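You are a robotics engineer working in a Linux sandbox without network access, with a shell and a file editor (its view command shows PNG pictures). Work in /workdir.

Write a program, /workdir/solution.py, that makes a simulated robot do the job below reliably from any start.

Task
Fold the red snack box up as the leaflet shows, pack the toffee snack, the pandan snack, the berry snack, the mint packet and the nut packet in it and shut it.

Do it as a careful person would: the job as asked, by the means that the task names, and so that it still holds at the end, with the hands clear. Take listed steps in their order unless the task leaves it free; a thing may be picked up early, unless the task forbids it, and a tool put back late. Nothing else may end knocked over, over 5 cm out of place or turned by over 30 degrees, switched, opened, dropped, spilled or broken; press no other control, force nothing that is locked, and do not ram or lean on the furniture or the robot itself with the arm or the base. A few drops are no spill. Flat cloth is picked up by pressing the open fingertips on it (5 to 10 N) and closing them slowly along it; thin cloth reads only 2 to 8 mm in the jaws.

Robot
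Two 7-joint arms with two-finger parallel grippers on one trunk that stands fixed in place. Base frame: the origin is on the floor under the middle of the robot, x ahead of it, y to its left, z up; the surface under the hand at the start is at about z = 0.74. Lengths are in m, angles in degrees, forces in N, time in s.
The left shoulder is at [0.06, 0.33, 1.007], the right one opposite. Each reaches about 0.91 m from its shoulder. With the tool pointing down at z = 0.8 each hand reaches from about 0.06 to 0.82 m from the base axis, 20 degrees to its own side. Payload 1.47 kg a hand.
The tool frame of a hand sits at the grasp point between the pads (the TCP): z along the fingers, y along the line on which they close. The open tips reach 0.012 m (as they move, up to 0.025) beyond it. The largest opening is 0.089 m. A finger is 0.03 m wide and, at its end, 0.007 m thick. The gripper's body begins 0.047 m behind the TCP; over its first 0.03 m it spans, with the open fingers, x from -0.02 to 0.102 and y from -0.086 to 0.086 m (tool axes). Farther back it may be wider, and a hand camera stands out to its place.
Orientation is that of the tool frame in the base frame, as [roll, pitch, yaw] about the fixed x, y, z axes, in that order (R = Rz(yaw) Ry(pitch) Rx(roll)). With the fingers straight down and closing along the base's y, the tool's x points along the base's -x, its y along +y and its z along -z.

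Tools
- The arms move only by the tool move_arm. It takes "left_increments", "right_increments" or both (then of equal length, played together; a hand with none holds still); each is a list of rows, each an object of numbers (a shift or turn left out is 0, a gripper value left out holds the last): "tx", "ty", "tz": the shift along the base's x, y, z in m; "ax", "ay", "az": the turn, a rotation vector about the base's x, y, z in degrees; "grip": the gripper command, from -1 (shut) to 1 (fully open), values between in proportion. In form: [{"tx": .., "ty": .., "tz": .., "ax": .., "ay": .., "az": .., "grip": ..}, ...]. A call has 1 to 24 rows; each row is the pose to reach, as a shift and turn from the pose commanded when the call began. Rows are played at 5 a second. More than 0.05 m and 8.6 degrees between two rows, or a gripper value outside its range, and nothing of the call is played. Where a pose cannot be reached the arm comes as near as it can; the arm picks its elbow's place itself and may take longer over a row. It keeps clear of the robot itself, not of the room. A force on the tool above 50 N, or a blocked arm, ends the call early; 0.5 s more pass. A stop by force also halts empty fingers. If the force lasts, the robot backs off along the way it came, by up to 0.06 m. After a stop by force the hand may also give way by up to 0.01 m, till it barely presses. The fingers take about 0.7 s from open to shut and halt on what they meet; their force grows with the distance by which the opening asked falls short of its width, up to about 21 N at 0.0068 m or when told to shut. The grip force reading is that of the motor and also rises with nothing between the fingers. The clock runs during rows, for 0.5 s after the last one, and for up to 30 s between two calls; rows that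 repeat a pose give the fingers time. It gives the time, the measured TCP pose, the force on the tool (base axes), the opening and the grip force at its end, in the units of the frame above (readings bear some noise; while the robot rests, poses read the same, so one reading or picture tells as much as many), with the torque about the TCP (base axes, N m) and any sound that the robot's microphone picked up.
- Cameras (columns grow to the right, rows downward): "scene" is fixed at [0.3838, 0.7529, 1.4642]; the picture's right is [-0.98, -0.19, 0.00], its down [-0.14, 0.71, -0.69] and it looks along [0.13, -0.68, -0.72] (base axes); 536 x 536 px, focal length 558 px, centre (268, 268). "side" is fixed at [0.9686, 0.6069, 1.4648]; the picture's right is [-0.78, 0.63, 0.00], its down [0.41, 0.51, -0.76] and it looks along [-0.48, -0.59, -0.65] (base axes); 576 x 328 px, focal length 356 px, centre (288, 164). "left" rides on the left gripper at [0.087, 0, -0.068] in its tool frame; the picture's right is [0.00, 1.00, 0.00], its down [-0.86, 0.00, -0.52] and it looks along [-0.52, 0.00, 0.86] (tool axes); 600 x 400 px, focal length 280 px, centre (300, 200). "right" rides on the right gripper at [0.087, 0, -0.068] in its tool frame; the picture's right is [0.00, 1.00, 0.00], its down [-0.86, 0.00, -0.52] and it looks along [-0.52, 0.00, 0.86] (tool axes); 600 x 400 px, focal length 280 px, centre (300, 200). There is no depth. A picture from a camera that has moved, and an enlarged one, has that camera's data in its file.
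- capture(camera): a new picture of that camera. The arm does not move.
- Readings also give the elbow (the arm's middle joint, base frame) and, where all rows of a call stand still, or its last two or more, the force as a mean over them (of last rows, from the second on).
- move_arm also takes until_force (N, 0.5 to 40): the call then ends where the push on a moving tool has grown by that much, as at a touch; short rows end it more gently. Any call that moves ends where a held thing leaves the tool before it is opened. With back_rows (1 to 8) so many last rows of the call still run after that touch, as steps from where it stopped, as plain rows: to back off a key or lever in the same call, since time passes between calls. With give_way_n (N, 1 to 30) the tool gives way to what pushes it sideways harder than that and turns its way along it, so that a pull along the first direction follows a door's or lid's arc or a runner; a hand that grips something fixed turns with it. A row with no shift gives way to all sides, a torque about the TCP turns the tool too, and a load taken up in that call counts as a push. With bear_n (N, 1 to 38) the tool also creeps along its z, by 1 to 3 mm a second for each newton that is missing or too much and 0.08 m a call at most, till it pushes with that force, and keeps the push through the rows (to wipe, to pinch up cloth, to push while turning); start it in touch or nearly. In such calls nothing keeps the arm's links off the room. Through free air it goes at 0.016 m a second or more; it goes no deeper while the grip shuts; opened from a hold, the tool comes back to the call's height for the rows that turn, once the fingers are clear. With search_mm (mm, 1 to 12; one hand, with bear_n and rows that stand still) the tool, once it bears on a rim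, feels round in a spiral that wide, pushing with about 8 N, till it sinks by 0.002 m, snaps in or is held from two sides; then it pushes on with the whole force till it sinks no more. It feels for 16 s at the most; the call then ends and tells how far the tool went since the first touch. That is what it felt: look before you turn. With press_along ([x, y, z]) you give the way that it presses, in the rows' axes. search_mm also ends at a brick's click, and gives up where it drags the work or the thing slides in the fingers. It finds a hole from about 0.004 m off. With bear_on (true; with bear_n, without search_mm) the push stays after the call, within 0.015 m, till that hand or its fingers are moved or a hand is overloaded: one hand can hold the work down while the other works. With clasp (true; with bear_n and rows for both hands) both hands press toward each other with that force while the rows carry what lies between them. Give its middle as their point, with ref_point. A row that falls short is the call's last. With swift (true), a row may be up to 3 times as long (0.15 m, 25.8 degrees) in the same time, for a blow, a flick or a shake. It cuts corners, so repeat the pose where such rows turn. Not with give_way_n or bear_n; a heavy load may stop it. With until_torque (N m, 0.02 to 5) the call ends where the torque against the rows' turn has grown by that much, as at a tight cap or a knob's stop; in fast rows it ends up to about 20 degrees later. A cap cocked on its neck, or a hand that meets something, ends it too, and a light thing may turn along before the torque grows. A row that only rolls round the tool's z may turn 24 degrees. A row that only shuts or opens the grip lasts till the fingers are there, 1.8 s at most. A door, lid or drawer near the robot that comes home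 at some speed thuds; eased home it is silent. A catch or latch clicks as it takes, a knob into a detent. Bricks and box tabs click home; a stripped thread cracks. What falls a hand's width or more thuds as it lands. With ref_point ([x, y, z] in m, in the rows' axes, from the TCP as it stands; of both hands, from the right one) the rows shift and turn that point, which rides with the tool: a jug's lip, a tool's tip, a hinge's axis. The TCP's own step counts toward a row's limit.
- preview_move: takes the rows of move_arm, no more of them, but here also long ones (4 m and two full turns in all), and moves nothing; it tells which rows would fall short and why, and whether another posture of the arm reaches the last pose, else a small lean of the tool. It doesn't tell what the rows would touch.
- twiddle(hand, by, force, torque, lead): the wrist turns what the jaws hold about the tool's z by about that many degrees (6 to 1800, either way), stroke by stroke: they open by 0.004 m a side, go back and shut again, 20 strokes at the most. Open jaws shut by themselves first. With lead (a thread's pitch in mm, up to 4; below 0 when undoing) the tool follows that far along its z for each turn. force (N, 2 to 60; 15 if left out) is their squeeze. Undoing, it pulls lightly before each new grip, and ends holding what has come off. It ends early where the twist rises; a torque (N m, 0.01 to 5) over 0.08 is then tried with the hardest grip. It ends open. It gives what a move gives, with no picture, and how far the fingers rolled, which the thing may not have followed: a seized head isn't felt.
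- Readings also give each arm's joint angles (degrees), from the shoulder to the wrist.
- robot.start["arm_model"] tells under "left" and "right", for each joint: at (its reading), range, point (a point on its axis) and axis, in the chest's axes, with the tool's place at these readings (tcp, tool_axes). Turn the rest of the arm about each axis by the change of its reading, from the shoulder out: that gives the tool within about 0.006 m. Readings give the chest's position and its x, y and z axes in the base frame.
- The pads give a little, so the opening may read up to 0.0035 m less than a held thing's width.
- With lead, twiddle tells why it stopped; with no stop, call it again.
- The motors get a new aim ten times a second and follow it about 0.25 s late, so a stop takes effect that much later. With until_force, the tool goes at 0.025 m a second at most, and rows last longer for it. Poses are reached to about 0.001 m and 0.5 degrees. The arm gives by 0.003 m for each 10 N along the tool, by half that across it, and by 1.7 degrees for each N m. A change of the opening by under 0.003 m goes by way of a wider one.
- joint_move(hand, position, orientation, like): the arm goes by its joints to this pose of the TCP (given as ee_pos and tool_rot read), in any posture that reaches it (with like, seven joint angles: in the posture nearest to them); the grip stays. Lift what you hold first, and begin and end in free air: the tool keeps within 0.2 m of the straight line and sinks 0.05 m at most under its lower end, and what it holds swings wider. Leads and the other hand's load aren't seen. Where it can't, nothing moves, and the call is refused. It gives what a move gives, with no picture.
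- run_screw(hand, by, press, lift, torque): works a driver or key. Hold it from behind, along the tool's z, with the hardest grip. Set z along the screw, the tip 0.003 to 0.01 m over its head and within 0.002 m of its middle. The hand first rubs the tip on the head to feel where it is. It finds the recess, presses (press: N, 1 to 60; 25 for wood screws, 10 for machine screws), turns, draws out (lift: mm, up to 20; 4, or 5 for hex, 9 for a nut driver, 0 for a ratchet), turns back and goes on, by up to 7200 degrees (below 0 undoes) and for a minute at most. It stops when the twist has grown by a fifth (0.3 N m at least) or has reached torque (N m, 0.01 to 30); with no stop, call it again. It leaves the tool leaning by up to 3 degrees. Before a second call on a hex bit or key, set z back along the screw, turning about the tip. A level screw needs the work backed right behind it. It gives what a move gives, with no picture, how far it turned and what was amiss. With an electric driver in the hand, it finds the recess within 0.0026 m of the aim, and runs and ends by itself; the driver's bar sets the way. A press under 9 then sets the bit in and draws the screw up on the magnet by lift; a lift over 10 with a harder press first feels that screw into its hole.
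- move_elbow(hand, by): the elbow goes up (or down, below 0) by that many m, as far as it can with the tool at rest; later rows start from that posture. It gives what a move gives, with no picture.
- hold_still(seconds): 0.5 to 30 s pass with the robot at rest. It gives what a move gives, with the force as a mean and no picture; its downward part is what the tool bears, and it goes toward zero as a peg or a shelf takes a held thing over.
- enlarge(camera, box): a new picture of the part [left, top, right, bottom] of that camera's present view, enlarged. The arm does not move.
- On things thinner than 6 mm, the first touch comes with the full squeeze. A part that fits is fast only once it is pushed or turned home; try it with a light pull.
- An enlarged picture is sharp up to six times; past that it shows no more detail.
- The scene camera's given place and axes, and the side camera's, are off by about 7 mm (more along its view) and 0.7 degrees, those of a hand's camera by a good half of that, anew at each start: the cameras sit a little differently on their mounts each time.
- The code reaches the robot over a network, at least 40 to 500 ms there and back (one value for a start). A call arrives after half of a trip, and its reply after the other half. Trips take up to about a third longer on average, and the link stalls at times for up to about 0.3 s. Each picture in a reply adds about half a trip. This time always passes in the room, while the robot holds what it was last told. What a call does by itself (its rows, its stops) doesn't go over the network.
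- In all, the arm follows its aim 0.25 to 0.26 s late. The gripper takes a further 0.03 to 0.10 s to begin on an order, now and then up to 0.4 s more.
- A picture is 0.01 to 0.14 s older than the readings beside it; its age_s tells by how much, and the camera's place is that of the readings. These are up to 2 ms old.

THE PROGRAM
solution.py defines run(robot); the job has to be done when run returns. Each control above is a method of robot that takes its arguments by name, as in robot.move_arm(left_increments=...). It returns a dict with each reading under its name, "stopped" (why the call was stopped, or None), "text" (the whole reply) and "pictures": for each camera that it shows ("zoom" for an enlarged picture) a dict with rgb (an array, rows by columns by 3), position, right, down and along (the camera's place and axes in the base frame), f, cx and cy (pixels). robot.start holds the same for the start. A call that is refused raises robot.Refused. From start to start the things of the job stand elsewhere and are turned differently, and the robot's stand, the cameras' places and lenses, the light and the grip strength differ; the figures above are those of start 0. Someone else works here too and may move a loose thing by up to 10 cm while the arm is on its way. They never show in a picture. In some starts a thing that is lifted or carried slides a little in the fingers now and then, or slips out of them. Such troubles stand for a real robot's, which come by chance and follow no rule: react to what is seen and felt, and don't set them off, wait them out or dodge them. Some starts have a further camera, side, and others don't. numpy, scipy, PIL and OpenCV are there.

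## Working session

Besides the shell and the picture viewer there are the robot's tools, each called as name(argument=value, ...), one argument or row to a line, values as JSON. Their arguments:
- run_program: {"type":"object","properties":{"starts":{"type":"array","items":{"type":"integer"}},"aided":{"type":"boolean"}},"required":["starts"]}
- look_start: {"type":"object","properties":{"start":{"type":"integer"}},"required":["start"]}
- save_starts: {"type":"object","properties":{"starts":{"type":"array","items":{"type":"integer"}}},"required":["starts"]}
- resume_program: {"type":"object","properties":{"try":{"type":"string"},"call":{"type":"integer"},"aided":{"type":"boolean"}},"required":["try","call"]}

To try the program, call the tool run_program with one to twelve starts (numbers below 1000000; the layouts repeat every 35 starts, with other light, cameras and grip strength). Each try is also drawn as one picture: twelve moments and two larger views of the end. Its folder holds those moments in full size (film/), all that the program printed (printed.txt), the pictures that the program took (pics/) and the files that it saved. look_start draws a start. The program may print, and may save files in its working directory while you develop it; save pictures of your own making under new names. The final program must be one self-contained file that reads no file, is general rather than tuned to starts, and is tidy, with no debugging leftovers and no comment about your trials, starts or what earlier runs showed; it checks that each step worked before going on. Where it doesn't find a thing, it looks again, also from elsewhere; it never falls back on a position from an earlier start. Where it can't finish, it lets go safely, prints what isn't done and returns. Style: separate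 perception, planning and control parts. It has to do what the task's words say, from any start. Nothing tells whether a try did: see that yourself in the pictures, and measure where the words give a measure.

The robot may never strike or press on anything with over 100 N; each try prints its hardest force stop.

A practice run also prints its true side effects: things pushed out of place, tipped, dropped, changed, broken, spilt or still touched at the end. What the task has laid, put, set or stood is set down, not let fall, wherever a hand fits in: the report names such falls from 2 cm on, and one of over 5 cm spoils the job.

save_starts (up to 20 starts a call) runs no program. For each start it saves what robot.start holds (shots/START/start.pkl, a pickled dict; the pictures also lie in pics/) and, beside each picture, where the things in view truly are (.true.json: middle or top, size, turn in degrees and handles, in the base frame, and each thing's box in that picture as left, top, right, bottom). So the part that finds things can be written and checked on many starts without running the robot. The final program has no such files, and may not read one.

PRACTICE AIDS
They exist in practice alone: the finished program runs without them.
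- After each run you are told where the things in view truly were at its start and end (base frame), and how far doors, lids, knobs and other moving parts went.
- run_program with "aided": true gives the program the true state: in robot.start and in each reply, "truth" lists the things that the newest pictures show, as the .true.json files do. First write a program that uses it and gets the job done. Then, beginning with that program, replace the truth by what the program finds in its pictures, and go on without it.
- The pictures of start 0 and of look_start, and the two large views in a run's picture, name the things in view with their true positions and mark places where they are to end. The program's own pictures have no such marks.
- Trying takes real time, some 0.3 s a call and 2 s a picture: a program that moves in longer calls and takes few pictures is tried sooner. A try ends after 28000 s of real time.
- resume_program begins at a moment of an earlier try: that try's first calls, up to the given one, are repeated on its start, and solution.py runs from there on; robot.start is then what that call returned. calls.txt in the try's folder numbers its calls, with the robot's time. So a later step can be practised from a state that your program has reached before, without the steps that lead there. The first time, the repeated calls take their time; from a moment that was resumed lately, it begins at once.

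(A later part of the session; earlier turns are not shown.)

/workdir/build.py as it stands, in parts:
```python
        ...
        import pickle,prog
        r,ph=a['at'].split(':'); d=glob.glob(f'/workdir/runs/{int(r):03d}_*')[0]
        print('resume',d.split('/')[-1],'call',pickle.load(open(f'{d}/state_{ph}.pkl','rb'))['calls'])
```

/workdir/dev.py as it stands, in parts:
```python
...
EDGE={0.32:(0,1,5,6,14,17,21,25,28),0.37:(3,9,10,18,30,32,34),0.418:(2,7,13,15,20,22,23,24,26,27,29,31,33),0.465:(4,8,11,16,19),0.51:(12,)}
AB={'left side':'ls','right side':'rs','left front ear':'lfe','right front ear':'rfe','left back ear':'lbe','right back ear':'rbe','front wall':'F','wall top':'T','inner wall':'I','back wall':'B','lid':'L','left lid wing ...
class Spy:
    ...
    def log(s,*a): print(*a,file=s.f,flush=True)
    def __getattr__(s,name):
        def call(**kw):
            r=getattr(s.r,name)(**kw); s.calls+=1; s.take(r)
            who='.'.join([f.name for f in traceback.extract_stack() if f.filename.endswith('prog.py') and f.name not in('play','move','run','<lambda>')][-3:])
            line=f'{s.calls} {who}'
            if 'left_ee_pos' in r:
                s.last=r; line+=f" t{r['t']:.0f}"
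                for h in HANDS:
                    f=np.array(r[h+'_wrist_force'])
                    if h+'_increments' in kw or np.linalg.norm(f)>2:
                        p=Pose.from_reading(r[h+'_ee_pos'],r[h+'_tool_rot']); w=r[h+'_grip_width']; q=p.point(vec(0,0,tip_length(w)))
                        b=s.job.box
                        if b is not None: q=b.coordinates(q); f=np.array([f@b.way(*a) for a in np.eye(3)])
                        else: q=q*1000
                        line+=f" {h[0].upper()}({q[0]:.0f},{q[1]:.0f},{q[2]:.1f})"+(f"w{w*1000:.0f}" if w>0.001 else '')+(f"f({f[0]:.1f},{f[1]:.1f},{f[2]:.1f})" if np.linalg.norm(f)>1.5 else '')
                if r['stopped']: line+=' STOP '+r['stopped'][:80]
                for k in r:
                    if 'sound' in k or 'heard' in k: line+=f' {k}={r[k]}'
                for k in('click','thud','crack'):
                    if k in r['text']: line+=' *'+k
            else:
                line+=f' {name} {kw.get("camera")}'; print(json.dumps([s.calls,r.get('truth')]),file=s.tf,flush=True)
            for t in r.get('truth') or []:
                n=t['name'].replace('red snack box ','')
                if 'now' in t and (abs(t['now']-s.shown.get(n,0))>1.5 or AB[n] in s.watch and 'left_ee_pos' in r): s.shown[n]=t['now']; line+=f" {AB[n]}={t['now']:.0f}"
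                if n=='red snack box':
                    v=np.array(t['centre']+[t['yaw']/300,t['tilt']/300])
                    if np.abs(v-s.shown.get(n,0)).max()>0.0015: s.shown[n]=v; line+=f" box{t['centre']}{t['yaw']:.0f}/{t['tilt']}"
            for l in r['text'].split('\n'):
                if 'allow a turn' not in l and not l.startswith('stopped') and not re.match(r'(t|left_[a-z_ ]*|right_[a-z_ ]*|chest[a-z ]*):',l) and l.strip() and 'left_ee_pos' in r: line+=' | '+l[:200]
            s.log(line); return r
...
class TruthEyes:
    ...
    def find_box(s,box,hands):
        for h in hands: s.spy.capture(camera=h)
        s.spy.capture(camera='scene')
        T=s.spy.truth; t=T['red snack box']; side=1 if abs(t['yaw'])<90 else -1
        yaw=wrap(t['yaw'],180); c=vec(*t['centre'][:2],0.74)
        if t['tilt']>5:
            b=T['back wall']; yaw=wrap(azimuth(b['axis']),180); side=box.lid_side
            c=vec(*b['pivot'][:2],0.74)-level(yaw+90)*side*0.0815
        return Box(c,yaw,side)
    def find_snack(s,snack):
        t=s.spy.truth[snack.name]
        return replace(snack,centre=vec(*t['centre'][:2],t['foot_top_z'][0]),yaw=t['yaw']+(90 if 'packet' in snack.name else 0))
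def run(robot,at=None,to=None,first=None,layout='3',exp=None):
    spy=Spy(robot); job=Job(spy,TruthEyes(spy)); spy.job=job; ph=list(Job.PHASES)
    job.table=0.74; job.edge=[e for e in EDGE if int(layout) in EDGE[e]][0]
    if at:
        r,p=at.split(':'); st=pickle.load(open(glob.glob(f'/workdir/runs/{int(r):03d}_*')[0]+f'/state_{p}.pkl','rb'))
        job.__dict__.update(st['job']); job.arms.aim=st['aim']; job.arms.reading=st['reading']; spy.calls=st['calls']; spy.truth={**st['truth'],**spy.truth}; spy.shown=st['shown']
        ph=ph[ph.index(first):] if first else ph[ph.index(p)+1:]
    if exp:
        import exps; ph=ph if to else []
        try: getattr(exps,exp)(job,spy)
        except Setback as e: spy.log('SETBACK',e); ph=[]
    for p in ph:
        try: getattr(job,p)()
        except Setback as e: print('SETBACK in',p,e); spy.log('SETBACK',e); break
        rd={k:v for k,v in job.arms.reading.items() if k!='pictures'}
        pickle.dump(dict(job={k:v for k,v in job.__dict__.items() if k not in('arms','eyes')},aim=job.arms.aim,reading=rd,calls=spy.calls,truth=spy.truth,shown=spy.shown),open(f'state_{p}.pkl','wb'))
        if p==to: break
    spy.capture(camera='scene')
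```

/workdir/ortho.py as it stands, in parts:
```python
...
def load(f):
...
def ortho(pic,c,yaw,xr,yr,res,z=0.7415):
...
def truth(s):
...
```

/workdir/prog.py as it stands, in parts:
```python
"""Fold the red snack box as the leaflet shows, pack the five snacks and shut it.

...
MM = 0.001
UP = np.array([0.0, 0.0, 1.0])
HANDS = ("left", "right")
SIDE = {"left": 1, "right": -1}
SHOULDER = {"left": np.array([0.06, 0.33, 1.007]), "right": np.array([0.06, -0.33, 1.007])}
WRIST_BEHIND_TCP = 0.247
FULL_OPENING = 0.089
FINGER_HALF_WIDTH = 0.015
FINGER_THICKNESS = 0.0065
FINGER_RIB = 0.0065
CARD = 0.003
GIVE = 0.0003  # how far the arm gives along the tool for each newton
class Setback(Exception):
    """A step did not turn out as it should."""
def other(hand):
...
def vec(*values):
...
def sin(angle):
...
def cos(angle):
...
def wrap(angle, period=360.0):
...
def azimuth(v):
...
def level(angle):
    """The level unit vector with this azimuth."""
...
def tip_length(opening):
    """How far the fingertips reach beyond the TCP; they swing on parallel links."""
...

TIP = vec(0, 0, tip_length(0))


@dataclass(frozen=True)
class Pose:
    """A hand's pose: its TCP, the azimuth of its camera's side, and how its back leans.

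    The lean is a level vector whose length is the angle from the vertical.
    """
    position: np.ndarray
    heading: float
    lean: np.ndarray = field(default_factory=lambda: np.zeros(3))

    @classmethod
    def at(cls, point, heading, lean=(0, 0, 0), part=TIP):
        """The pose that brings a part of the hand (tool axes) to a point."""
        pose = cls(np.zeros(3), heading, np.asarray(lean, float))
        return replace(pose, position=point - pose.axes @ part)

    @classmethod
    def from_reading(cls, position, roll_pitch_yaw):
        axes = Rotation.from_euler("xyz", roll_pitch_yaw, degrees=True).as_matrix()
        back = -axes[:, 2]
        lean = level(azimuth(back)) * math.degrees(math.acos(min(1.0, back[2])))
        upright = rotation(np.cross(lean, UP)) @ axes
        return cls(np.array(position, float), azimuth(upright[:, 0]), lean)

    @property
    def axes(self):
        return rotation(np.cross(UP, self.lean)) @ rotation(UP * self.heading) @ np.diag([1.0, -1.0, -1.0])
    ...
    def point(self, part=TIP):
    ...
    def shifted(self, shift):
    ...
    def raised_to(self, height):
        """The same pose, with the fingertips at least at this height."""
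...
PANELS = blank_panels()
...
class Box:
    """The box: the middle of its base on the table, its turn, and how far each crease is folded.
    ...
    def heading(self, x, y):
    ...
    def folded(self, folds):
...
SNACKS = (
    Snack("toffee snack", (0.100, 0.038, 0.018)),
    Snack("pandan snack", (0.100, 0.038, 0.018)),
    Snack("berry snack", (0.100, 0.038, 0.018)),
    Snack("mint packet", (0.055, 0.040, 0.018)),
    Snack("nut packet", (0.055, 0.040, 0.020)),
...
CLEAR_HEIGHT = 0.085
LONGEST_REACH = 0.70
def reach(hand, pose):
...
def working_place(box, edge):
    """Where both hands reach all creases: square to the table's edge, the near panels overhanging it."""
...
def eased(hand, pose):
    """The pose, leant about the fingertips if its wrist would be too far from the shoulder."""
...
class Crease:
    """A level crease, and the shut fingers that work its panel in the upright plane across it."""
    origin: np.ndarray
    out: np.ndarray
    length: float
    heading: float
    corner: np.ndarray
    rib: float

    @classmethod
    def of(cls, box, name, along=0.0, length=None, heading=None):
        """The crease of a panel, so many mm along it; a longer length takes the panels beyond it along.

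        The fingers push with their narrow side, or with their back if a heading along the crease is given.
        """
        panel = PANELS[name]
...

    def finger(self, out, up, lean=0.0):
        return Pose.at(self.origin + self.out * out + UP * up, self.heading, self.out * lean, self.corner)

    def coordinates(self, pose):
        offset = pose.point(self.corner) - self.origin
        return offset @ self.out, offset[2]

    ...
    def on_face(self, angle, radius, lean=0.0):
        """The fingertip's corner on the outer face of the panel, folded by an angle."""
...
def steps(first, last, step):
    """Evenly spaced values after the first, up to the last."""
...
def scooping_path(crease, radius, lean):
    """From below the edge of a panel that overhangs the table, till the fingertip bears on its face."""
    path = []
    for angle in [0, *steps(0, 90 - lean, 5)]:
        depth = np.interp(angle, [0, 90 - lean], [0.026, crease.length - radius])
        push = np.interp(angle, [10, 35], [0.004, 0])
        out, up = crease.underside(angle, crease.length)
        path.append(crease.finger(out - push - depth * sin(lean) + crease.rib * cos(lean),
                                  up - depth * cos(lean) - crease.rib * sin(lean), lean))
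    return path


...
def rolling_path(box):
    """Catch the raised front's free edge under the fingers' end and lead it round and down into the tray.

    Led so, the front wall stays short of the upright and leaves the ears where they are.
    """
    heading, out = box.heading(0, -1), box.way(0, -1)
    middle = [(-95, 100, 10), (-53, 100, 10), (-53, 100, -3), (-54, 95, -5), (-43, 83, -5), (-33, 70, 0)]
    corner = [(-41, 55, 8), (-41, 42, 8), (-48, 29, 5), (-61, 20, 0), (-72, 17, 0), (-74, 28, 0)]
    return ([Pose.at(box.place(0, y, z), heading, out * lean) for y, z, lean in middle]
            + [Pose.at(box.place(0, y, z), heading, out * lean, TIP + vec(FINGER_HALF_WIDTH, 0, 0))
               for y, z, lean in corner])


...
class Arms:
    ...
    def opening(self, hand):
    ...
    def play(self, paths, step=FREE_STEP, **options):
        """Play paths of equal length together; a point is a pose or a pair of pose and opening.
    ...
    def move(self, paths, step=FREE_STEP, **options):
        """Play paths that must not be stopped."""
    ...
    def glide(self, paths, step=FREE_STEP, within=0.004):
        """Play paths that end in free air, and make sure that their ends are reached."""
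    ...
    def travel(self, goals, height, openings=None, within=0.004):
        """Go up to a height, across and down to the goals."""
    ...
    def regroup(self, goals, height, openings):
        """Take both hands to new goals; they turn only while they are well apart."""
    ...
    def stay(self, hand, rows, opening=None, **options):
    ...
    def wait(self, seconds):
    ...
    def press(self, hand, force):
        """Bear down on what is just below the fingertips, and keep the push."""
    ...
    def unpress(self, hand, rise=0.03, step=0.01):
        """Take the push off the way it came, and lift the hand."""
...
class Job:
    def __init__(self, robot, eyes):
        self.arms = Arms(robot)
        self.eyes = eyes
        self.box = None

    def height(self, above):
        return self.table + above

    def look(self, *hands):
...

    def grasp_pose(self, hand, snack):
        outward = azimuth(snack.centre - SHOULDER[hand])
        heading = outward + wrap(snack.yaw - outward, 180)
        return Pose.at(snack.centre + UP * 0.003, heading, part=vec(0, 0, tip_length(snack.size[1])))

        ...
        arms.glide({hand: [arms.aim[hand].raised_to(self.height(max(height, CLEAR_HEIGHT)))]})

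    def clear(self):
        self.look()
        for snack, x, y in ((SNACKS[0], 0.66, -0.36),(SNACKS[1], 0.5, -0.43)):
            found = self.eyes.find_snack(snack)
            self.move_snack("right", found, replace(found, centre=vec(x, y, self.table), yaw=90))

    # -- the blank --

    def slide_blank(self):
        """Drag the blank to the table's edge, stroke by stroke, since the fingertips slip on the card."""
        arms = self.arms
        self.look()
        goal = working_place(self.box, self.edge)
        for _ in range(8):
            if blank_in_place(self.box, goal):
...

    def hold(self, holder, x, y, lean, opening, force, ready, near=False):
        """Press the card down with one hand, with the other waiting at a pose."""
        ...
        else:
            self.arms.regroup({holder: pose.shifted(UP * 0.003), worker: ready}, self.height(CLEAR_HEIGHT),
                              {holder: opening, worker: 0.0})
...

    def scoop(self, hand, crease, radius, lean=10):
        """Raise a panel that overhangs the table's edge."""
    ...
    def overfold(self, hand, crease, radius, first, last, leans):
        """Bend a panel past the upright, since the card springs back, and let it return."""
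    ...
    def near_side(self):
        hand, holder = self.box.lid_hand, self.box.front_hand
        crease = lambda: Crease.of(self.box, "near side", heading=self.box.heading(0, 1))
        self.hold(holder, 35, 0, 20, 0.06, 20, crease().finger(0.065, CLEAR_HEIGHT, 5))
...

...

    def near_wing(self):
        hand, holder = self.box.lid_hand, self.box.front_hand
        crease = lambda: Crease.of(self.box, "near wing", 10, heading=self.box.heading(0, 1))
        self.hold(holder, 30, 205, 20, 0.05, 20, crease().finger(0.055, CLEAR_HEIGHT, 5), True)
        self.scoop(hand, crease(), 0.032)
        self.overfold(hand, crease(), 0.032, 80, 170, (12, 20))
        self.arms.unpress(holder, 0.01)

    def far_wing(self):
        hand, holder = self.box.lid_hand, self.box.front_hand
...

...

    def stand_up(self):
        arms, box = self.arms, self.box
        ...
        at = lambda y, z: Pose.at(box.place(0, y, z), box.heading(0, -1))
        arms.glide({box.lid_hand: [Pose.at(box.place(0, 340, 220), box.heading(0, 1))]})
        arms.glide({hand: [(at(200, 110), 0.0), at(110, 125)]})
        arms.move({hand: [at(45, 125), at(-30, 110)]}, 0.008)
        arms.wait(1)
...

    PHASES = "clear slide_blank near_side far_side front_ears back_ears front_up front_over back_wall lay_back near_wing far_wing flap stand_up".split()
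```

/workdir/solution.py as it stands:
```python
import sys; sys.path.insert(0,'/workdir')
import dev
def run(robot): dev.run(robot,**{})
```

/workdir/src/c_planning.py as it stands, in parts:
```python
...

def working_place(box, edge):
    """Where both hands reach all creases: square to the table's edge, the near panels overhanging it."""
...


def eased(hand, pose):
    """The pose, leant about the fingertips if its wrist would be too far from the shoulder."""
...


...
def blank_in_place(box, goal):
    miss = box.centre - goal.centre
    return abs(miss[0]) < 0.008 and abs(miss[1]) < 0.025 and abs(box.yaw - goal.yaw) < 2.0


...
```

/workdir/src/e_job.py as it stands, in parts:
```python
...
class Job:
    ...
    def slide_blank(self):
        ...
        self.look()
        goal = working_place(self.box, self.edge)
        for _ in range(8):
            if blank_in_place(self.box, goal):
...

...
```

View /workdir/pics/a.jpg

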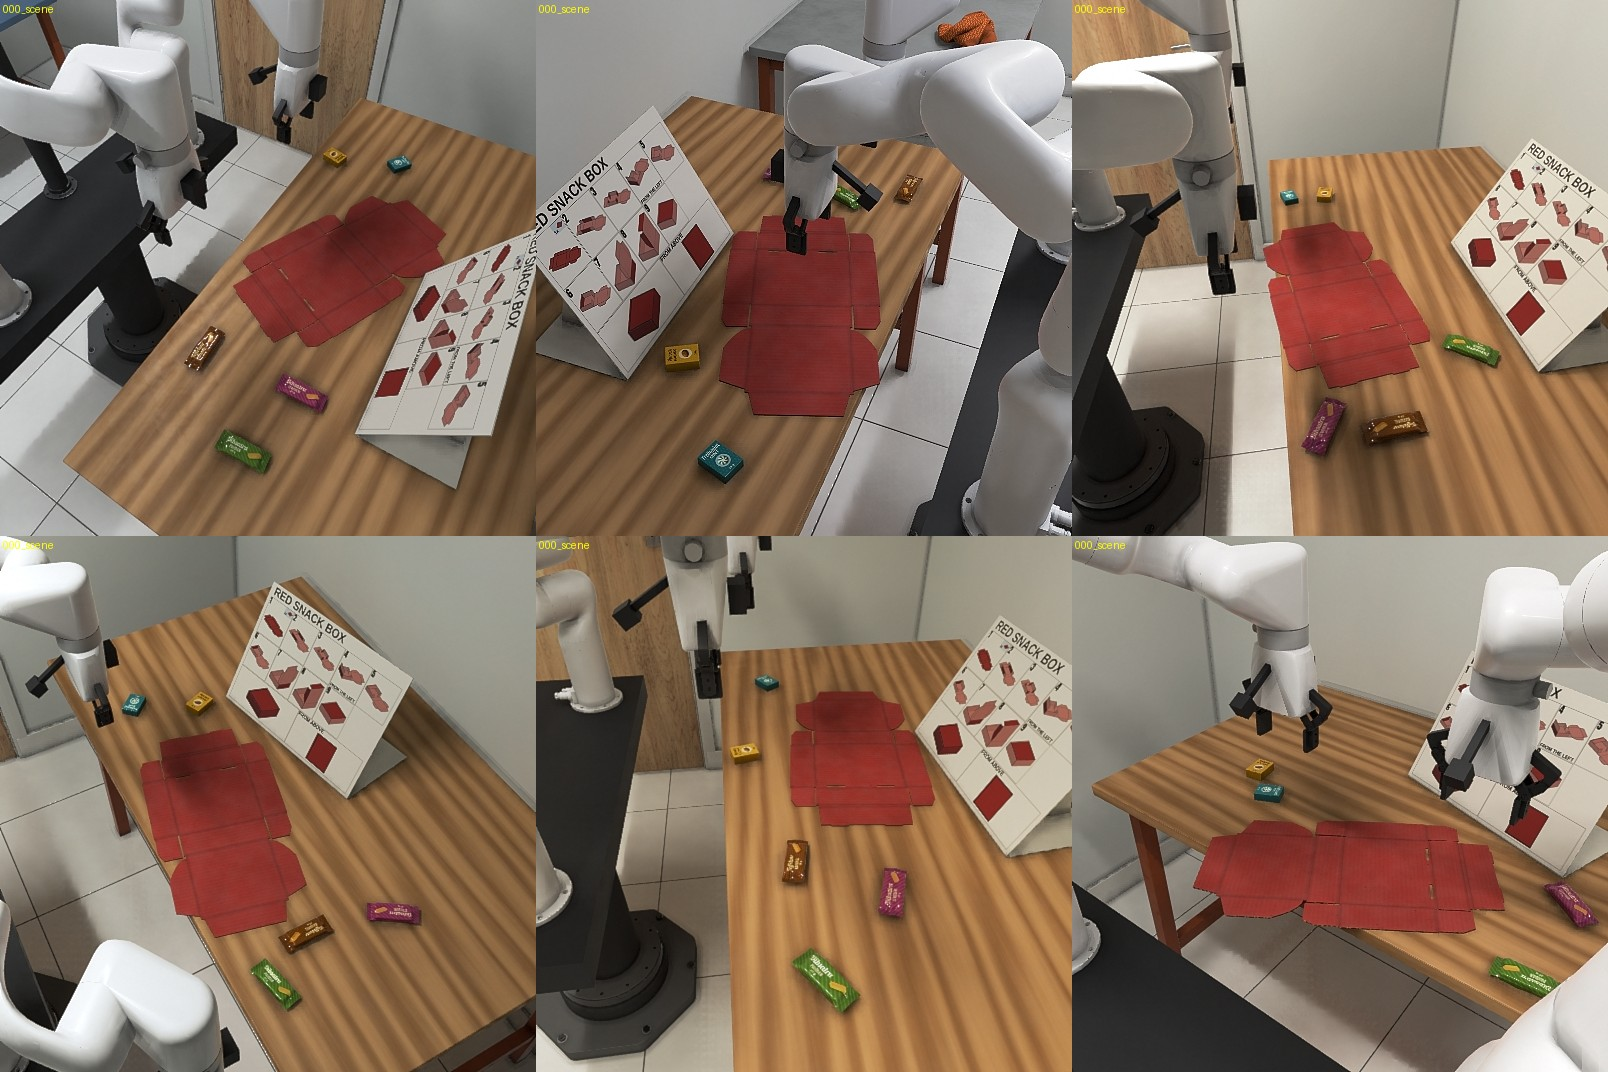

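```bash
cd /workdir && python - <<'EOF'
import re
p='src/c_planning.py'; s=open(p).read()
a=s.index('    corner: np.ndarray\n    rib: float'); b=s.index('    def finger(self, out, up')
s=s[:a].replace("    heading: float\n","")+'''
    @classmethod
    def of(cls, box, name, along=0.0, length=None):
        """The crease of a panel, so many mm along it; a longer length takes the panels beyond it along."""
        panel = PANELS[name]
        origin = box.place(*np.add(panel.crease, np.abs(panel.out[::-1]) * along))
        return cls(origin, box.way(*panel.out), length or panel.length)

'''+s[b:]
s=s.replace('''        return Pose.at(self.origin + self.out * out + UP * up, self.heading, self.out * lean, self.corner)

    def coordinates(self, pose):
        offset = pose.point(self.corner) - self.origin
''','''        """The fingers with their narrow side to the crease and that side's corner at a place in the plane."""
        return Pose.at(self.origin + self.out * out + UP * up, azimuth(self.out), self.out * lean, BACK_CORNER)

    def coordinates(self, pose):
        offset = pose.point(BACK_CORNER) - self.origin
''')
s=s.replace('''        path.append(crease.finger(out - push - depth * sin(lean) + crease.rib * cos(lean),
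                                  up - depth * cos(lean) - crease.rib * sin(lean), lean))''','''        path.append(crease.finger(out - push - depth * sin(lean), up - depth * cos(lean), lean))''')
s=s.replace("TIP + vec(FINGER_HALF_WIDTH, 0, 0))\n","FRONT_CORNER)\n")
s+='''

def shutting_path(box, rest, first, last):
    """A finger behind the lid. It rears the back wall from its rest and then tips the lid from the upright."""
    back = Crease.of(box, "back wall", length=0.206)
    hinge = replace(back, origin=back.origin + UP * 0.052, length=0.153)
    path = []
    if first < 90:
        for angle in [rest - 10, *steps(rest - 10, 84, 4)]:
            lean = np.interp(angle, [50, 85], [25, 0])
            depth = np.interp(angle, [rest, 84], [0.03, 0.024])
            path.append(back.finger(back.length * cos(angle) - depth * sin(lean),
                                    back.length * sin(angle) - depth * cos(lean), lean))
    for angle in steps(max(first, 90), last, 5):
        path.append(hinge.on_face(angle, np.interp(angle, [90, 150], [0.13, 0.115]), np.interp(angle, [110, 150], [0, 10])))
    return path


# -- snacks --

BLANK_OUTLINE = [(-145, -139), (-88, -193), (88, -193), (145, -139), (145, 265), (71, 333), (-71, 333), (-145, 265)]
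WORK_AREA = [(-150, -150), (-60, -240), (60, -240), (160, -160), (190, -30), (190, 260), (60, 380), (-60, 380), (-150, 280)]
PACKING = ((32, 2, None), (-32, 2, None), (32, 2, 0), (-32, -28, 1), (-32, 32, 1))
GRASP_REACH = LONGEST_REACH + 0.03


def footprint(snack):
    along, across = level(snack.yaw) * snack.size[0] / 2, level(snack.yaw + 90) * snack.size[1] / 2
    return [snack.centre + a * along + b * across for a in (-1, 0, 1) for b in (-1, 1)]


def gap(snack, outline):
    """How far a snack lies outside the convex hull of some points; below 0 if it reaches in."""
    hull = cv2.convexHull(np.float32(outline)[:, :2].copy() / MM)
    return min(-cv2.pointPolygonTest(hull, tuple(point[:2] / MM), True) for point in footprint(snack)) * MM


def busy_areas(box, goal):
    """Where the blank slides along, and where the fingers will work round it."""
    swept = [each.place(*point) for each in (box, goal) for point in BLANK_OUTLINE]
    return [swept, [goal.place(*point) for point in WORK_AREA]]


def distance_from_shoulder(hand, point):
    return np.linalg.norm((point - SHOULDER[hand])[:2])


def nearer_hand(snack):
    return "left" if snack.centre[1] > 0 else "right"


def spare_places(hand, snack, areas, others, edge):
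    """Places aside for a snack, the nearest first, with room round it for the fingers."""
    places = []
    for x in np.arange(edge + 0.04, 0.8, 0.02):
        for y in np.arange(0.1, 0.5, 0.02) * SIDE[hand]:
            for yaw in (0, 90):
                place = replace(snack, centre=vec(x, y, snack.centre[2]), yaw=yaw)
                if (0.28 < distance_from_shoulder(hand, place.centre) < LONGEST_REACH
                        and min(point[0] for point in footprint(place)) > edge + 0.02
                        and all(gap(place, area) > 0.012 for area in areas)
                        and all(gap(place, footprint(each)) > 0.035 for each in others)):
                    places.append(place)
    return sorted(places, key=lambda place: np.linalg.norm(place.centre - snack.centre))


def packed_place(box, index):
    """Where a snack belongs: two bars lie across the floor, and the other snacks on them."""
    x, y, below = PACKING[index]
    height = CARD + (0 if below is None else SNACKS[below].size[2])
    return replace(SNACKS[index], centre=box.place(x, y) + UP * height, yaw=box.yaw + 90)


def grasping_pose(hand, snack):
    """The fingertips on both sides of a snack, just above what it lies on."""
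    outward = azimuth(snack.centre - SHOULDER[hand])
    pose = eased(hand, Pose.at(snack.centre, outward + wrap(snack.yaw - outward, 180)))
    tip = vec(0, 0, tip_length(snack.size[1]))
    tilt = 0.03 * sin(np.linalg.norm(pose.lean))
    return Pose.at(snack.centre + UP * (0.004 + tilt), pose.heading, pose.lean, tip)


def drawing_stroke(hand, snack):
    """A stroke of a fingertip on top of a snack that draws it within easy reach."""
    outward = azimuth(snack.centre - SHOULDER[hand])
    way = distance_from_shoulder(hand, snack.centre) - LONGEST_REACH + 0.02
    start = snack.centre + UP * snack.size[2]
    lean = eased(hand, Pose.at(start + level(outward) * 0.03, outward)).lean
    return [Pose.at(point, outward, lean, BACK_CORNER) for point in (start, start - level(outward) * way)]


def parking_pose(hand):
    return Pose.at(vec(0.38, 0.42 * SIDE[hand], TABLE + 0.2), 45 * SIDE[hand])
'''
open(p,'w').write(s)
p='src/a_common.py'; s=open(p).read()
s=s.replace("FINGER_THICKNESS = 0.0065\nFINGER_RIB = 0.0065\n","").replace("TIP = vec(0, 0, tip_length(0))\n","TIP = vec(0, 0, tip_length(0))\nFRONT_CORNER = TIP + vec(FINGER_HALF_WIDTH, 0, 0)  # on the camera's side\nBACK_CORNER = TIP - vec(FINGER_HALF_WIDTH, 0, 0)\n")
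s=s.replace("WRIST_BEHIND_TCP =","TABLE = 0.74\nWRIST_BEHIND_TCP =")
open(p,'w').write(s)

p='src/e_job.py'; s=open(p).read()
a=s.index('    def grasp_pose'); b=s.index('    # -- the blank --')
s=s[:a]+'''    def park(self, *hands):
        self.arms.travel({hand: parking_pose(hand) for hand in hands}, self.height(0.2))

    def pick(self, name, height):
        """Take a snack, and tell with which hand."""
        arms = self.arms
        for _ in range(6):
            snack = self.snacks[name]
            hand = nearer_hand(snack)
            grasp = grasping_pose(hand, snack)
            arms.travel({hand: grasp.shifted(UP * 0.06)}, self.height(height), {hand: 0.06})
            seen = self.snacks[name] = self.eyes.find_snack(snack, hand)
            if np.linalg.norm(seen.centre - snack.centre) > 0.03:
                continue
            if distance_from_shoulder(hand, seen.centre) > GRASP_REACH:
                self.draw_nearer(hand, seen)
                continue
            grasp = grasping_pose(hand, seen)
            arms.glide({hand: [grasp.shifted(UP * 0.025)]}, within=0.003)
            if not arms.play({hand: [grasp]}, 0.006):
                arms.stay(hand, 1, opening=seen.size[1] - 0.01)
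                if abs(arms.opening(hand) - seen.size[1]) < 0.005:
                    return hand
            arms.move({hand: [(arms.aim[hand], 0.06), arms.aim[hand].shifted(UP * 0.06)]})
        raise Setback(f"the {name} cannot be grasped")

    def draw_nearer(self, hand, snack):
        arms = self.arms
        start, end = drawing_stroke(hand, snack)
        arms.glide({hand: [(start.shifted(UP * 0.04), 0.0), start.shifted(UP * 0.006)]})
        arms.move({hand: [start.shifted(-UP * 0.003), end.shifted(-UP * 0.003)]}, 0.008)
        arms.move({hand: [end.shifted(UP * 0.04)]}, 0.02)
        self.snacks[snack.name] = replace(snack, centre=snack.centre + end.position - start.position)

    def put(self, hand, place, height):
        arms = self.arms
        pose = grasping_pose(hand, place)
        arms.travel({hand: pose.shifted(UP * 0.012)}, self.height(height), within=0.003)
        arms.move({hand: [pose.shifted(UP * 0.001)]}, 0.004)
        arms.stay(hand, 1, opening=place.size[1] + 0.01)
        arms.glide({hand: [arms.aim[hand].raised_to(self.height(CLEAR_HEIGHT))]})
        self.snacks[place.name] = self.eyes.find_snack(place, hand)

    def clear(self):
        """Set the snacks aside that lie where the blank is to be folded."""
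        self.look()
        areas = busy_areas(self.box, working_place(self.box, self.edge))
        for name in list(self.snacks):
            snack = self.snacks[name]
            if all(gap(snack, area) > 0.002 for area in areas):
                continue
            hand = nearer_hand(snack)
            others = [each for each in self.snacks.values() if each is not snack]
            place = next(filter(self.eyes.is_free, spare_places(hand, snack, areas, others, self.edge)), None)
            if place is None:
                raise Setback(f"there is no room for the {name}")
            self.park(other(hand))
            self.put(self.pick(name, CLEAR_HEIGHT), place, 0.035)

    def pack(self):
        self.park(*HANDS)
        self.look()
        busy = None
        for index, snack in enumerate(SNACKS):
            if busy not in (None, nearer_hand(self.snacks[snack.name])):
                self.park(busy)
            height = 0.19 if self.box.coordinates(self.snacks[snack.name].centre)[1] > 0 else CLEAR_HEIGHT
            busy = self.pick(snack.name, height)
            self.put(busy, packed_place(self.box, index), height)
        self.park(busy)

'''+s[b:]
s=s.replace('''Crease.of(self.box, "near side", heading=self.box.heading(0, 1))''','''Crease.of(self.box, "near side")''')
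a=s.index('    def near_wing'); b=s.index('    def far_wing')
nw='''    def near_wing(self):
        hand, holder = self.box.front_hand, self.box.lid_hand
        crease = lambda: Crease.of(self.box, "near wing")
        self.hold(holder, 30, 225, 20, 0.05, 20, crease().finger(0.06, CLEAR_HEIGHT, 5), height=0.16)
        self.scoop(hand, crease(), 0.032)
        self.overfold(hand, crease(), 0.032, 80, 170, (12, 20))
        self.arms.unpress(holder, 0.01)

'''
s=s[:a]+s[b:]
s=s.replace("    def stand_up(self):",nw+"    def stand_up(self):")
s=s.replace("ready, near=False):","ready, near=False, height=CLEAR_HEIGHT):").replace("worker: ready}, self.height(CLEAR_HEIGHT),","worker: ready}, self.height(height),")
s=s.replace('''        arms.glide({box.lid_hand: [Pose.at(box.place(0, 340, 220), box.heading(0, 1))]})
        arms.glide({hand: [(at(200, 110), 0.0), at(110, 125)]})
''','''        self.park(box.lid_hand)
        arms.travel({hand: at(130, 125)}, self.height(0.15), {hand: 0.0})
''')
s=s.replace('''    PHASES = "clear slide_blank near_side far_side front_ears back_ears front_up front_over back_wall lay_back near_wing far_wing flap stand_up".split()''','''    def shut(self):
        arms = self.arms
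        self.look()
        box = self.box
        hand, holder = box.lid_hand, box.front_hand
        rest = box.folds["back wall"]
        path = shutting_path(box, rest, rest, 150)
        out = box.way(0, -1)
        holding = Pose.at(box.place(0, -78, 58), azimuth(out), out * 25, BACK_CORNER)
        arms.regroup({holder: holding.shifted(UP * 0.004), hand: path[0].shifted(box.way(0, 0.02))}, self.height(0.2),
                     dict.fromkeys(HANDS, 0.0))
        arms.press(holder, 10)
        for i in range(0, len(path), 4):
            arms.move({hand: path[i:i + 4]})
        self.look(hand, holder)
        arms.unpress(holder)
        arms.glide({holder: [arms.aim[holder].shifted(out * 0.05)]})
        for pose in shutting_path(box, rest, 150, 184):
            arms.move({hand: [pose]}, 0.005)
        self.look(holder)
        arms.wait(3)
        arms.move({hand: [arms.aim[hand].shifted(UP * 0.08)]}, 0.006)
        arms.wait(3)

    PHASES = ("clear slide_blank near_side far_side front_ears back_ears front_up front_over back_wall lay_back "
              "far_wing flap near_wing stand_up pack shut").split()''')
s=s.replace("        self.box = None\n","        self.box = None\n        self.snacks = {}\n").replace("self.table +","TABLE +")
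open(p,'w').write(s)

p='dev.py'; s=open(p).read()
s=s.replace("return Box(c,yaw,side)","return Box(c,yaw,side,{'back wall':T['back wall']['now']} if 'back wall' in T else {})")
s=s.replace('''    def find_snack(s,snack):
''','''    def is_free(s,place): return max(abs(p[1]) for p in footprint(place))<0.47 and max(p[0] for p in footprint(place))<s.spy.job.edge+0.30
    def find_snack(s,snack,hand=None):
        if hand: s.spy.capture(camera=hand)
''')
s=s.replace("layout='3',","")
s=s.replace("    job.table=0.74; job.edge=[e for e in EDGE if int(layout) in EDGE[e]][0]\n","""    import os,ortho
    layout=int(os.getcwd().split('start')[-1].split('_')[0])%35
    job.edge=[e for e in EDGE if layout in EDGE[e]][0]; spy.truth={**ortho.truth(layout),**spy.truth}
    job.snacks={k.name:job.eyes.find_snack(k) for k in SNACKS if k.name in spy.truth}
""")
s=s.replace("glob.glob(f'/workdir/runs/{int(r):03d}_*')[0]","glob.glob(f'/workdir/runs/{int(r):03d}_start'+os.getcwd().split('start')[-1])[0]")
s=s.replace("""                if r['stopped']: line+=""","""                for h in HANDS:
                    q=r[h+'_joint angles']
                    if h+'_increments' in kw and (abs(q[2])>50 or abs(q[6])>165 or q[3]>172): line+=f' {h[0]}q{[round(x) for x in q]}'.replace(', ',',')
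                if r['stopped']: line+=""")
s=s.replace("""                if n=='red snack box':""","""                if 'snack box' not in t['name'] and 'centre' in t:
                    v=np.array(t['centre'])
                    if np.abs(v-s.shown.get(n,v)).max()>0.003 and ('left_ee_pos' not in r): line+=f" {n.split()[0]}{t['centre']}{t['yaw']:.0f}/{t['tilt']}"; s.shown[n]=v
                    s.shown.setdefault(n,v)
                if n=='red snack box':""")
s=s.replace("        rd={k:v","        spy.log('==',p,' '.join(f\"{AB[n]}={t['now']:.0f}\" for n,t in spy.truth.items() if 'now' in t and abs(t['now'])>3))\n        rd={k:v")
open(p,'w').write(s)
p='build.py'; s=open(p).read()
s=s[:s.index("        r,ph=")]+"""        r,ph=a['at'].split(':')
        for d in glob.glob(f'/workdir/runs/{int(r):03d}_*/state_{ph}.pkl'): print('resume',d.split('/')[-2],'call',pickle.load(open(d,'rb'))['calls'])
"""
open(p,'w').write(s)
EOF
python build.py; cat > t.py <<'EOF'
import numpy as np,ortho,time
from prog import *
from dev import EDGE
for l in range(35):
    T=ortho.truth(l); t=T['red snack box']; e=[e for e in EDGE if l in EDGE[e]][0]
    box=Box(vec(*t['centre'][:2],.74),wrap(t['yaw'],180),1 if abs(t['yaw'])<90 else -1)
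    S={k.name:replace(k,centre=vec(*T[k.name]['centre'][:2],.74),yaw=T[k.name]['yaw']+90*('packet' in k.name)) for k in SNACKS if k.name in T}
    A=busy_areas(box,working_place(box,e)); out=f'{l} e{e} n{len(S)}'
    for n in list(S):
        s=S[n]; h=nearer_hand(s); d=distance_from_shoulder(h,s.centre)
        if d>GRASP_REACH: out+=f' far:{n[:3]}{d:.2f}'
        if d<0.3: out+=f' near:{n[:3]}{d:.2f}'
        if min(gap(s,a) for a in A)<=0.002:
            P=[p for p in spare_places(h,s,A,[o for o in S.values() if o is not s],e) if max(abs(q[1]) for q in footprint(p))<.47 and max(q[0] for q in footprint(p))<e+.30]
            out+=f' {n[:3]}->{np.round(P[0].centre[:2],2) if P else None}'
            if P: S[n]=P[0]
    print(out)
EOF
time python t.py
```

```text
0 e0.32 n5 ber->[ 0.52 -0.32]
1 e0.32 n5 tof->[ 0.56 -0.36] pan->[ 0.42 -0.38] min->[0.38 0.42]
2 e0.418 n5 tof->[ 0.52 -0.38] pan->[ 0.64 -0.34] ber->None
3 e0.37 n5 tof->[ 0.59 -0.38] pan->[ 0.47 -0.38] ber->None
4 e0.465 n5 tof->[ 0.55 -0.38] pan->[ 0.69 -0.34] ber->[ 0.71 -0.42] far:min0.73
5 e0.32 n5 tof->[ 0.4  -0.38] pan->[ 0.6  -0.34] ber->[ 0.52 -0.4 ]
6 e0.32 n5 tof->[ 0.4  -0.38]
7 e0.418 n5 tof->[ 0.5  -0.44] pan->[ 0.62 -0.4 ]
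8 e0.465 n5 tof->None
9 e0.37 n5 tof->[ 0.49 -0.4 ] pan->[ 0.61 -0.4 ] ber->None
10 e0.37 n5 ber->[ 0.61 -0.3 ]
11 e0.465 n5 far:tof0.75
12 e0.51 n5 far:pan0.82 ber->None
13 e0.418 n5 tof->[ 0.52 -0.38]
14 e0.32 n5 tof->[ 0.4  -0.38] pan->[ 0.56 -0.36]
15 e0.418 n5 tof->[ 0.66 -0.32] far:nut0.75
16 e0.465 n5 far:ber0.76 min->[0.63 0.36]
17 e0.32 n5 tof->[ 0.42 -0.4 ] pan->[ 0.56 -0.36]
18 e0.37 n5 pan->[ 0.55 -0.38]
19 e0.465 n5 tof->[ 0.55 -0.38] pan->[ 0.69 -0.34] far:ber0.75
20 e0.418 n5 tof->[ 0.5  -0.38] pan->[ 0.68 -0.26] ber->[ 0.66 -0.38]
21 e0.32 n5 min->[0.38 0.38] nut->[0.54 0.36]
22 e0.418 n5 tof->[ 0.6  -0.36]
23 e0.418 n5 pan->[ 0.52 -0.38]
24 e0.418 n5
25 e0.32 n5 tof->[ 0.4  -0.38] nut->[0.38 0.32]
26 e0.418 n5 tof->[ 0.5  -0.38] min->[0.48 0.34]
27 e0.418 n5 min->[0.48 0.32]
28 e0.32 n5 tof->[ 0.4  -0.38] pan->[ 0.56 -0.36]
29 e0.418 n5 tof->[ 0.5  -0.38]
30 e0.37 n5 pan->[ 0.59 -0.4 ] ber->None
31 e0.418 n5 far:pan0.75
32 e0.37 n5 tof->[ 0.49 -0.38] nut->[0.59 0.34]
33 e0.418 n5 far:ber0.74
34 e0.37 n5 tof->[ 0.45 -0.38]
real	0m6.799s
user	0m6.598s
sys	0m0.140s
```

```bash
cd /workdir && python - <<'EOF'
p='src/c_planning.py'; s=open(p).read()
a=s.index('def working_place'); b=s.index('def eased')
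s=s[:a]+'''def working_place(box, edge, snacks):
    """Where both hands reach all creases: square to the table's edge, the near panels overhanging it.

    Of such places, the one is taken that has the fewest snacks in its way, and then the nearest.
    """
    x = np.clip(0.47, edge + 0.05, edge + 0.10)
    offsets = np.linspace(np.interp(x, [0.47, 0.515, 0.56], [0.0, 0.05, 0.13]), 0.135, 10)
    places = [replace(box, centre=vec(x, -y * box.lid_side, TABLE), yaw=0.0) for y in offsets]
    return min(places, key=lambda place: (sum(in_the_way(snack, box, place, 0.012) for snack in snacks),
                                          np.linalg.norm(place.centre - box.centre)))


'''+s[b:]
a=s.index('def footprint'); b=s.index('def distance_from_shoulder')
s=s[:a]+'''def footprint(snack, size=None):
    length, width = size or snack.size[:2]
    along, across = level(snack.yaw) * length / 2, level(snack.yaw + 90) * width / 2
    return np.array([snack.centre + a * along + b * across for a, b in ((1, 1), (1, -1), (-1, -1), (-1, 1))])


def finger_room(snack):
    return footprint(snack, (0.04, 0.09))


def hull(points):
    return cv2.convexHull(np.float32(points)[:, :2].copy())[:, 0]


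def gap(first, second):
    """The width of the widest straight lane between two convex outlines; below 0 if they overlap."""
    first, second = first[:, :2], second[:, :2]
    sides = np.vstack([np.roll(first, 1, 0) - first, np.roll(second, 1, 0) - second])
    normals = sides[:, ::-1] * (1, -1) / np.linalg.norm(sides, axis=1, keepdims=True)
    a, b = first @ normals.T, second @ normals.T
    return np.maximum(a.min(0) - b.max(0), b.min(0) - a.max(0)).max()


def busy_areas(box, goal):
    """Where the blank slides along, and where the fingers will work round it."""
    swept = [each.place(*point) for each in (box, goal) for point in BLANK_OUTLINE]
    return [hull(swept), hull([goal.place(*point) for point in WORK_AREA])]


def in_the_way(snack, box, goal, margin):
    swept, worked = busy_areas(box, goal)
    return gap(footprint(snack), swept) < margin - 0.012 or gap(footprint(snack), worked) < margin


'''+s[b:]
a=s.index('def spare_places'); b=s.index('def packed_place')
s=s[:a]+'''def spare_places(hand, snack, areas, others, edge):
    """Places aside for a snack, the nearest first, with room round it for the fingers."""
    places = [replace(snack, centre=vec(x, y * SIDE[hand], TABLE), yaw=yaw)
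              for x in np.arange(edge + 0.04, 0.8, 0.02) for y in np.arange(0.1, 0.7, 0.02) for yaw in (0, 90)]
    for place in sorted(places, key=lambda place: np.linalg.norm(place.centre - snack.centre)):
        outline = footprint(place)
        if (0.28 < distance_from_shoulder(hand, place.centre) < LONGEST_REACH
                and outline[:, 0].min() > edge + 0.015
                and all(gap(outline, area) > 0.015 for area in areas)
                and all(min(gap(outline, footprint(each)) - 0.015, gap(outline, finger_room(each)),
                            gap(finger_room(place), footprint(each))) > 0.005 for each in others)):
            yield place


'''+s[b:]
open(p,'w').write(s)
p='src/e_job.py'; s=open(p).read()
s=s.replace("        areas = busy_areas(self.box, working_place(self.box, self.edge))\n","        self.goal = working_place(self.box, self.edge, self.snacks.values())\n        areas = busy_areas(self.box, self.goal)\n")
s=s.replace("if all(gap(snack, area) > 0.002 for area in areas):","if not in_the_way(snack, self.box, self.goal, 0.008):")
s=s.replace("goal = working_place(self.box, self.edge)\n","goal = self.goal\n")
s=s.replace("abs(miss[1]) < 0.025","abs(miss[1]) < 0.012")
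open(p,'w').write(s)
p='src/c_planning.py'; s=open(p).read()
s=s.replace("abs(miss[1]) < 0.025","abs(miss[1]) < 0.012")
open(p,'w').write(s)
s=open('t.py').read()
s=s.replace("A=busy_areas(box,working_place(box,e)); out=f'{l} e{e} n{len(S)}'","G=working_place(box,e,S.values()); A=busy_areas(box,G); out=f'{l} e{e} y{box.centre[1]:.2f}>{G.centre[1]:.2f}'").replace("min(gap(s,a) for a in A)<=0.002","in_the_way(s,box,G,0.008)")
open('t.py','w').write(s)
EOF
python build.py; time python t.py | paste - - | column -t -s$'\t'
```

```text
bash: column: command not found

real	0m17.386s
user	0m16.902s
sys	0m0.075s
```

```bash
cd /workdir && python t.py | tr -d ' ' | paste -sd' ' | fold -w 220
```

```text
0e0.32y0.12>0.09ber->[0.54-0.34] 1e0.32y0.04>-0.00min->[0.380.42] 2e0.418y0.04>-0.00tof->[0.5-0.32]pan->[0.58-0.3] 3e0.37y-0.01>-0.02tof->[0.43-0.32] 4e0.465y-0.01>-0.05tof->[0.55-0.34]far:min0.73 5e0.32y0.14>-0.00tof->[
0.4-0.28]ber->[0.5-0.32] 6e0.32y-0.06>-0.11tof->[0.4-0.38] 7e0.418y-0.03>-0.02tof->[0.46-0.32] 8e0.465y-0.10>-0.10tof->[0.55-0.44] 9e0.37y-0.02>-0.02tof->[0.43-0.32]pan->[0.51-0.32] 10e0.37y0.19>0.14ber->[0.55-0.28] 11e0
.465y-0.02>-0.05far:tof0.75 12e0.51y-0.12>-0.13far:pan0.82ber->None 13e0.418y0.12>-0.00tof->[0.52-0.28] 14e0.32y-0.02>-0.02tof->[0.4-0.3] 15e0.418y0.06>-0.08tof->[0.64-0.32]far:nut0.75 16e0.465y-0.01>0.05far:ber0.76 17e0
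.32y-0.03>-0.02nut->[0.580.34] 18e0.37y0.02>-0.03 19e0.465y-0.00>-0.05tof->[0.55-0.34]pan->[0.67-0.3]far:ber0.75 20e0.418y0.11>-0.00tof->[0.5-0.28] 21e0.32y-0.02>0.00pan->[0.4-0.42] 22e0.418y-0.02>-0.00nut->[0.680.32] 23
e0.418y0.03>-0.00pan->[0.54-0.28] 24e0.418y-0.12>-0.12 25e0.32y-0.09>-0.08nut->[0.380.36] 26e0.418y0.02>-0.00tof->[0.56-0.28]min->[0.480.42] 27e0.418y-0.14>-0.14min->[0.480.3] 28e0.32y0.09>-0.00tof->[0.4-0.28] 29e0.418y0
.03>-0.00tof->[0.5-0.28] 30e0.37y0.03>-0.00pan->[0.45-0.28]min->[0.630.36] 31e0.418y-0.06>-0.08far:pan0.75 32e0.37y-0.04>-0.00min->[0.490.42]nut->[0.630.36] 33e0.418y-0.17>-0.14far:ber0.74 34e0.37y0.04>-0.00tof->[0.45-0.
28]
```

```bash
cd /workdir && sed -i 's/for p in footprint(place))<0.47 and/for p in footprint(place))<(0.56 if s.spy.job.edge>.5 else 0.47) and/' dev.py && python build.py && cat > sm.py <<'EOF'
import sys,glob,re
n=sys.argv[1] if len(sys.argv)>1 else sorted(glob.glob('/workdir/runs/*_start*'))[-1].split('/')[-1][:3]
for d in sorted(glob.glob(f'/workdir/runs/{int(n):03d}_*')):
    print('#',d.split('/')[-1]); L=open(d+'/trace.txt').read().splitlines(); prev={}; out=[]
    for i,l in enumerate(L):
        if l.startswith('=='):
            w=l.split(); cur=dict(x.split('=') for x in w[2:]); t=[m for m in (re.search(r' t(\d+) ',x) for x in L[:i]) if m]
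            out.append(f"{w[1]}@{t[-1].group(1) if t else 0}"+''.join(f' {k}{v}' for k,v in cur.items() if abs(float(v)-float(prev.get(k,0)))>2)); prev=cur
        elif 'SETBACK' in l or ('STOP' in l and 'held thing' not in l) or 'out of reach' in l or 'heard' in l: out.append('\n   !'+re.sub(r' [LR]\([^)]*\)(w\d+)?','',l)[:170]+'\n')
    print(' | '.join(out))
    q=[l.split()[0] for l in L if re.search(r' [lr]q\[',l)]
    if q: print('  posture flags at calls',q[0],'..',q[-1],len(q))
EOF
```

```text
(no output)
```

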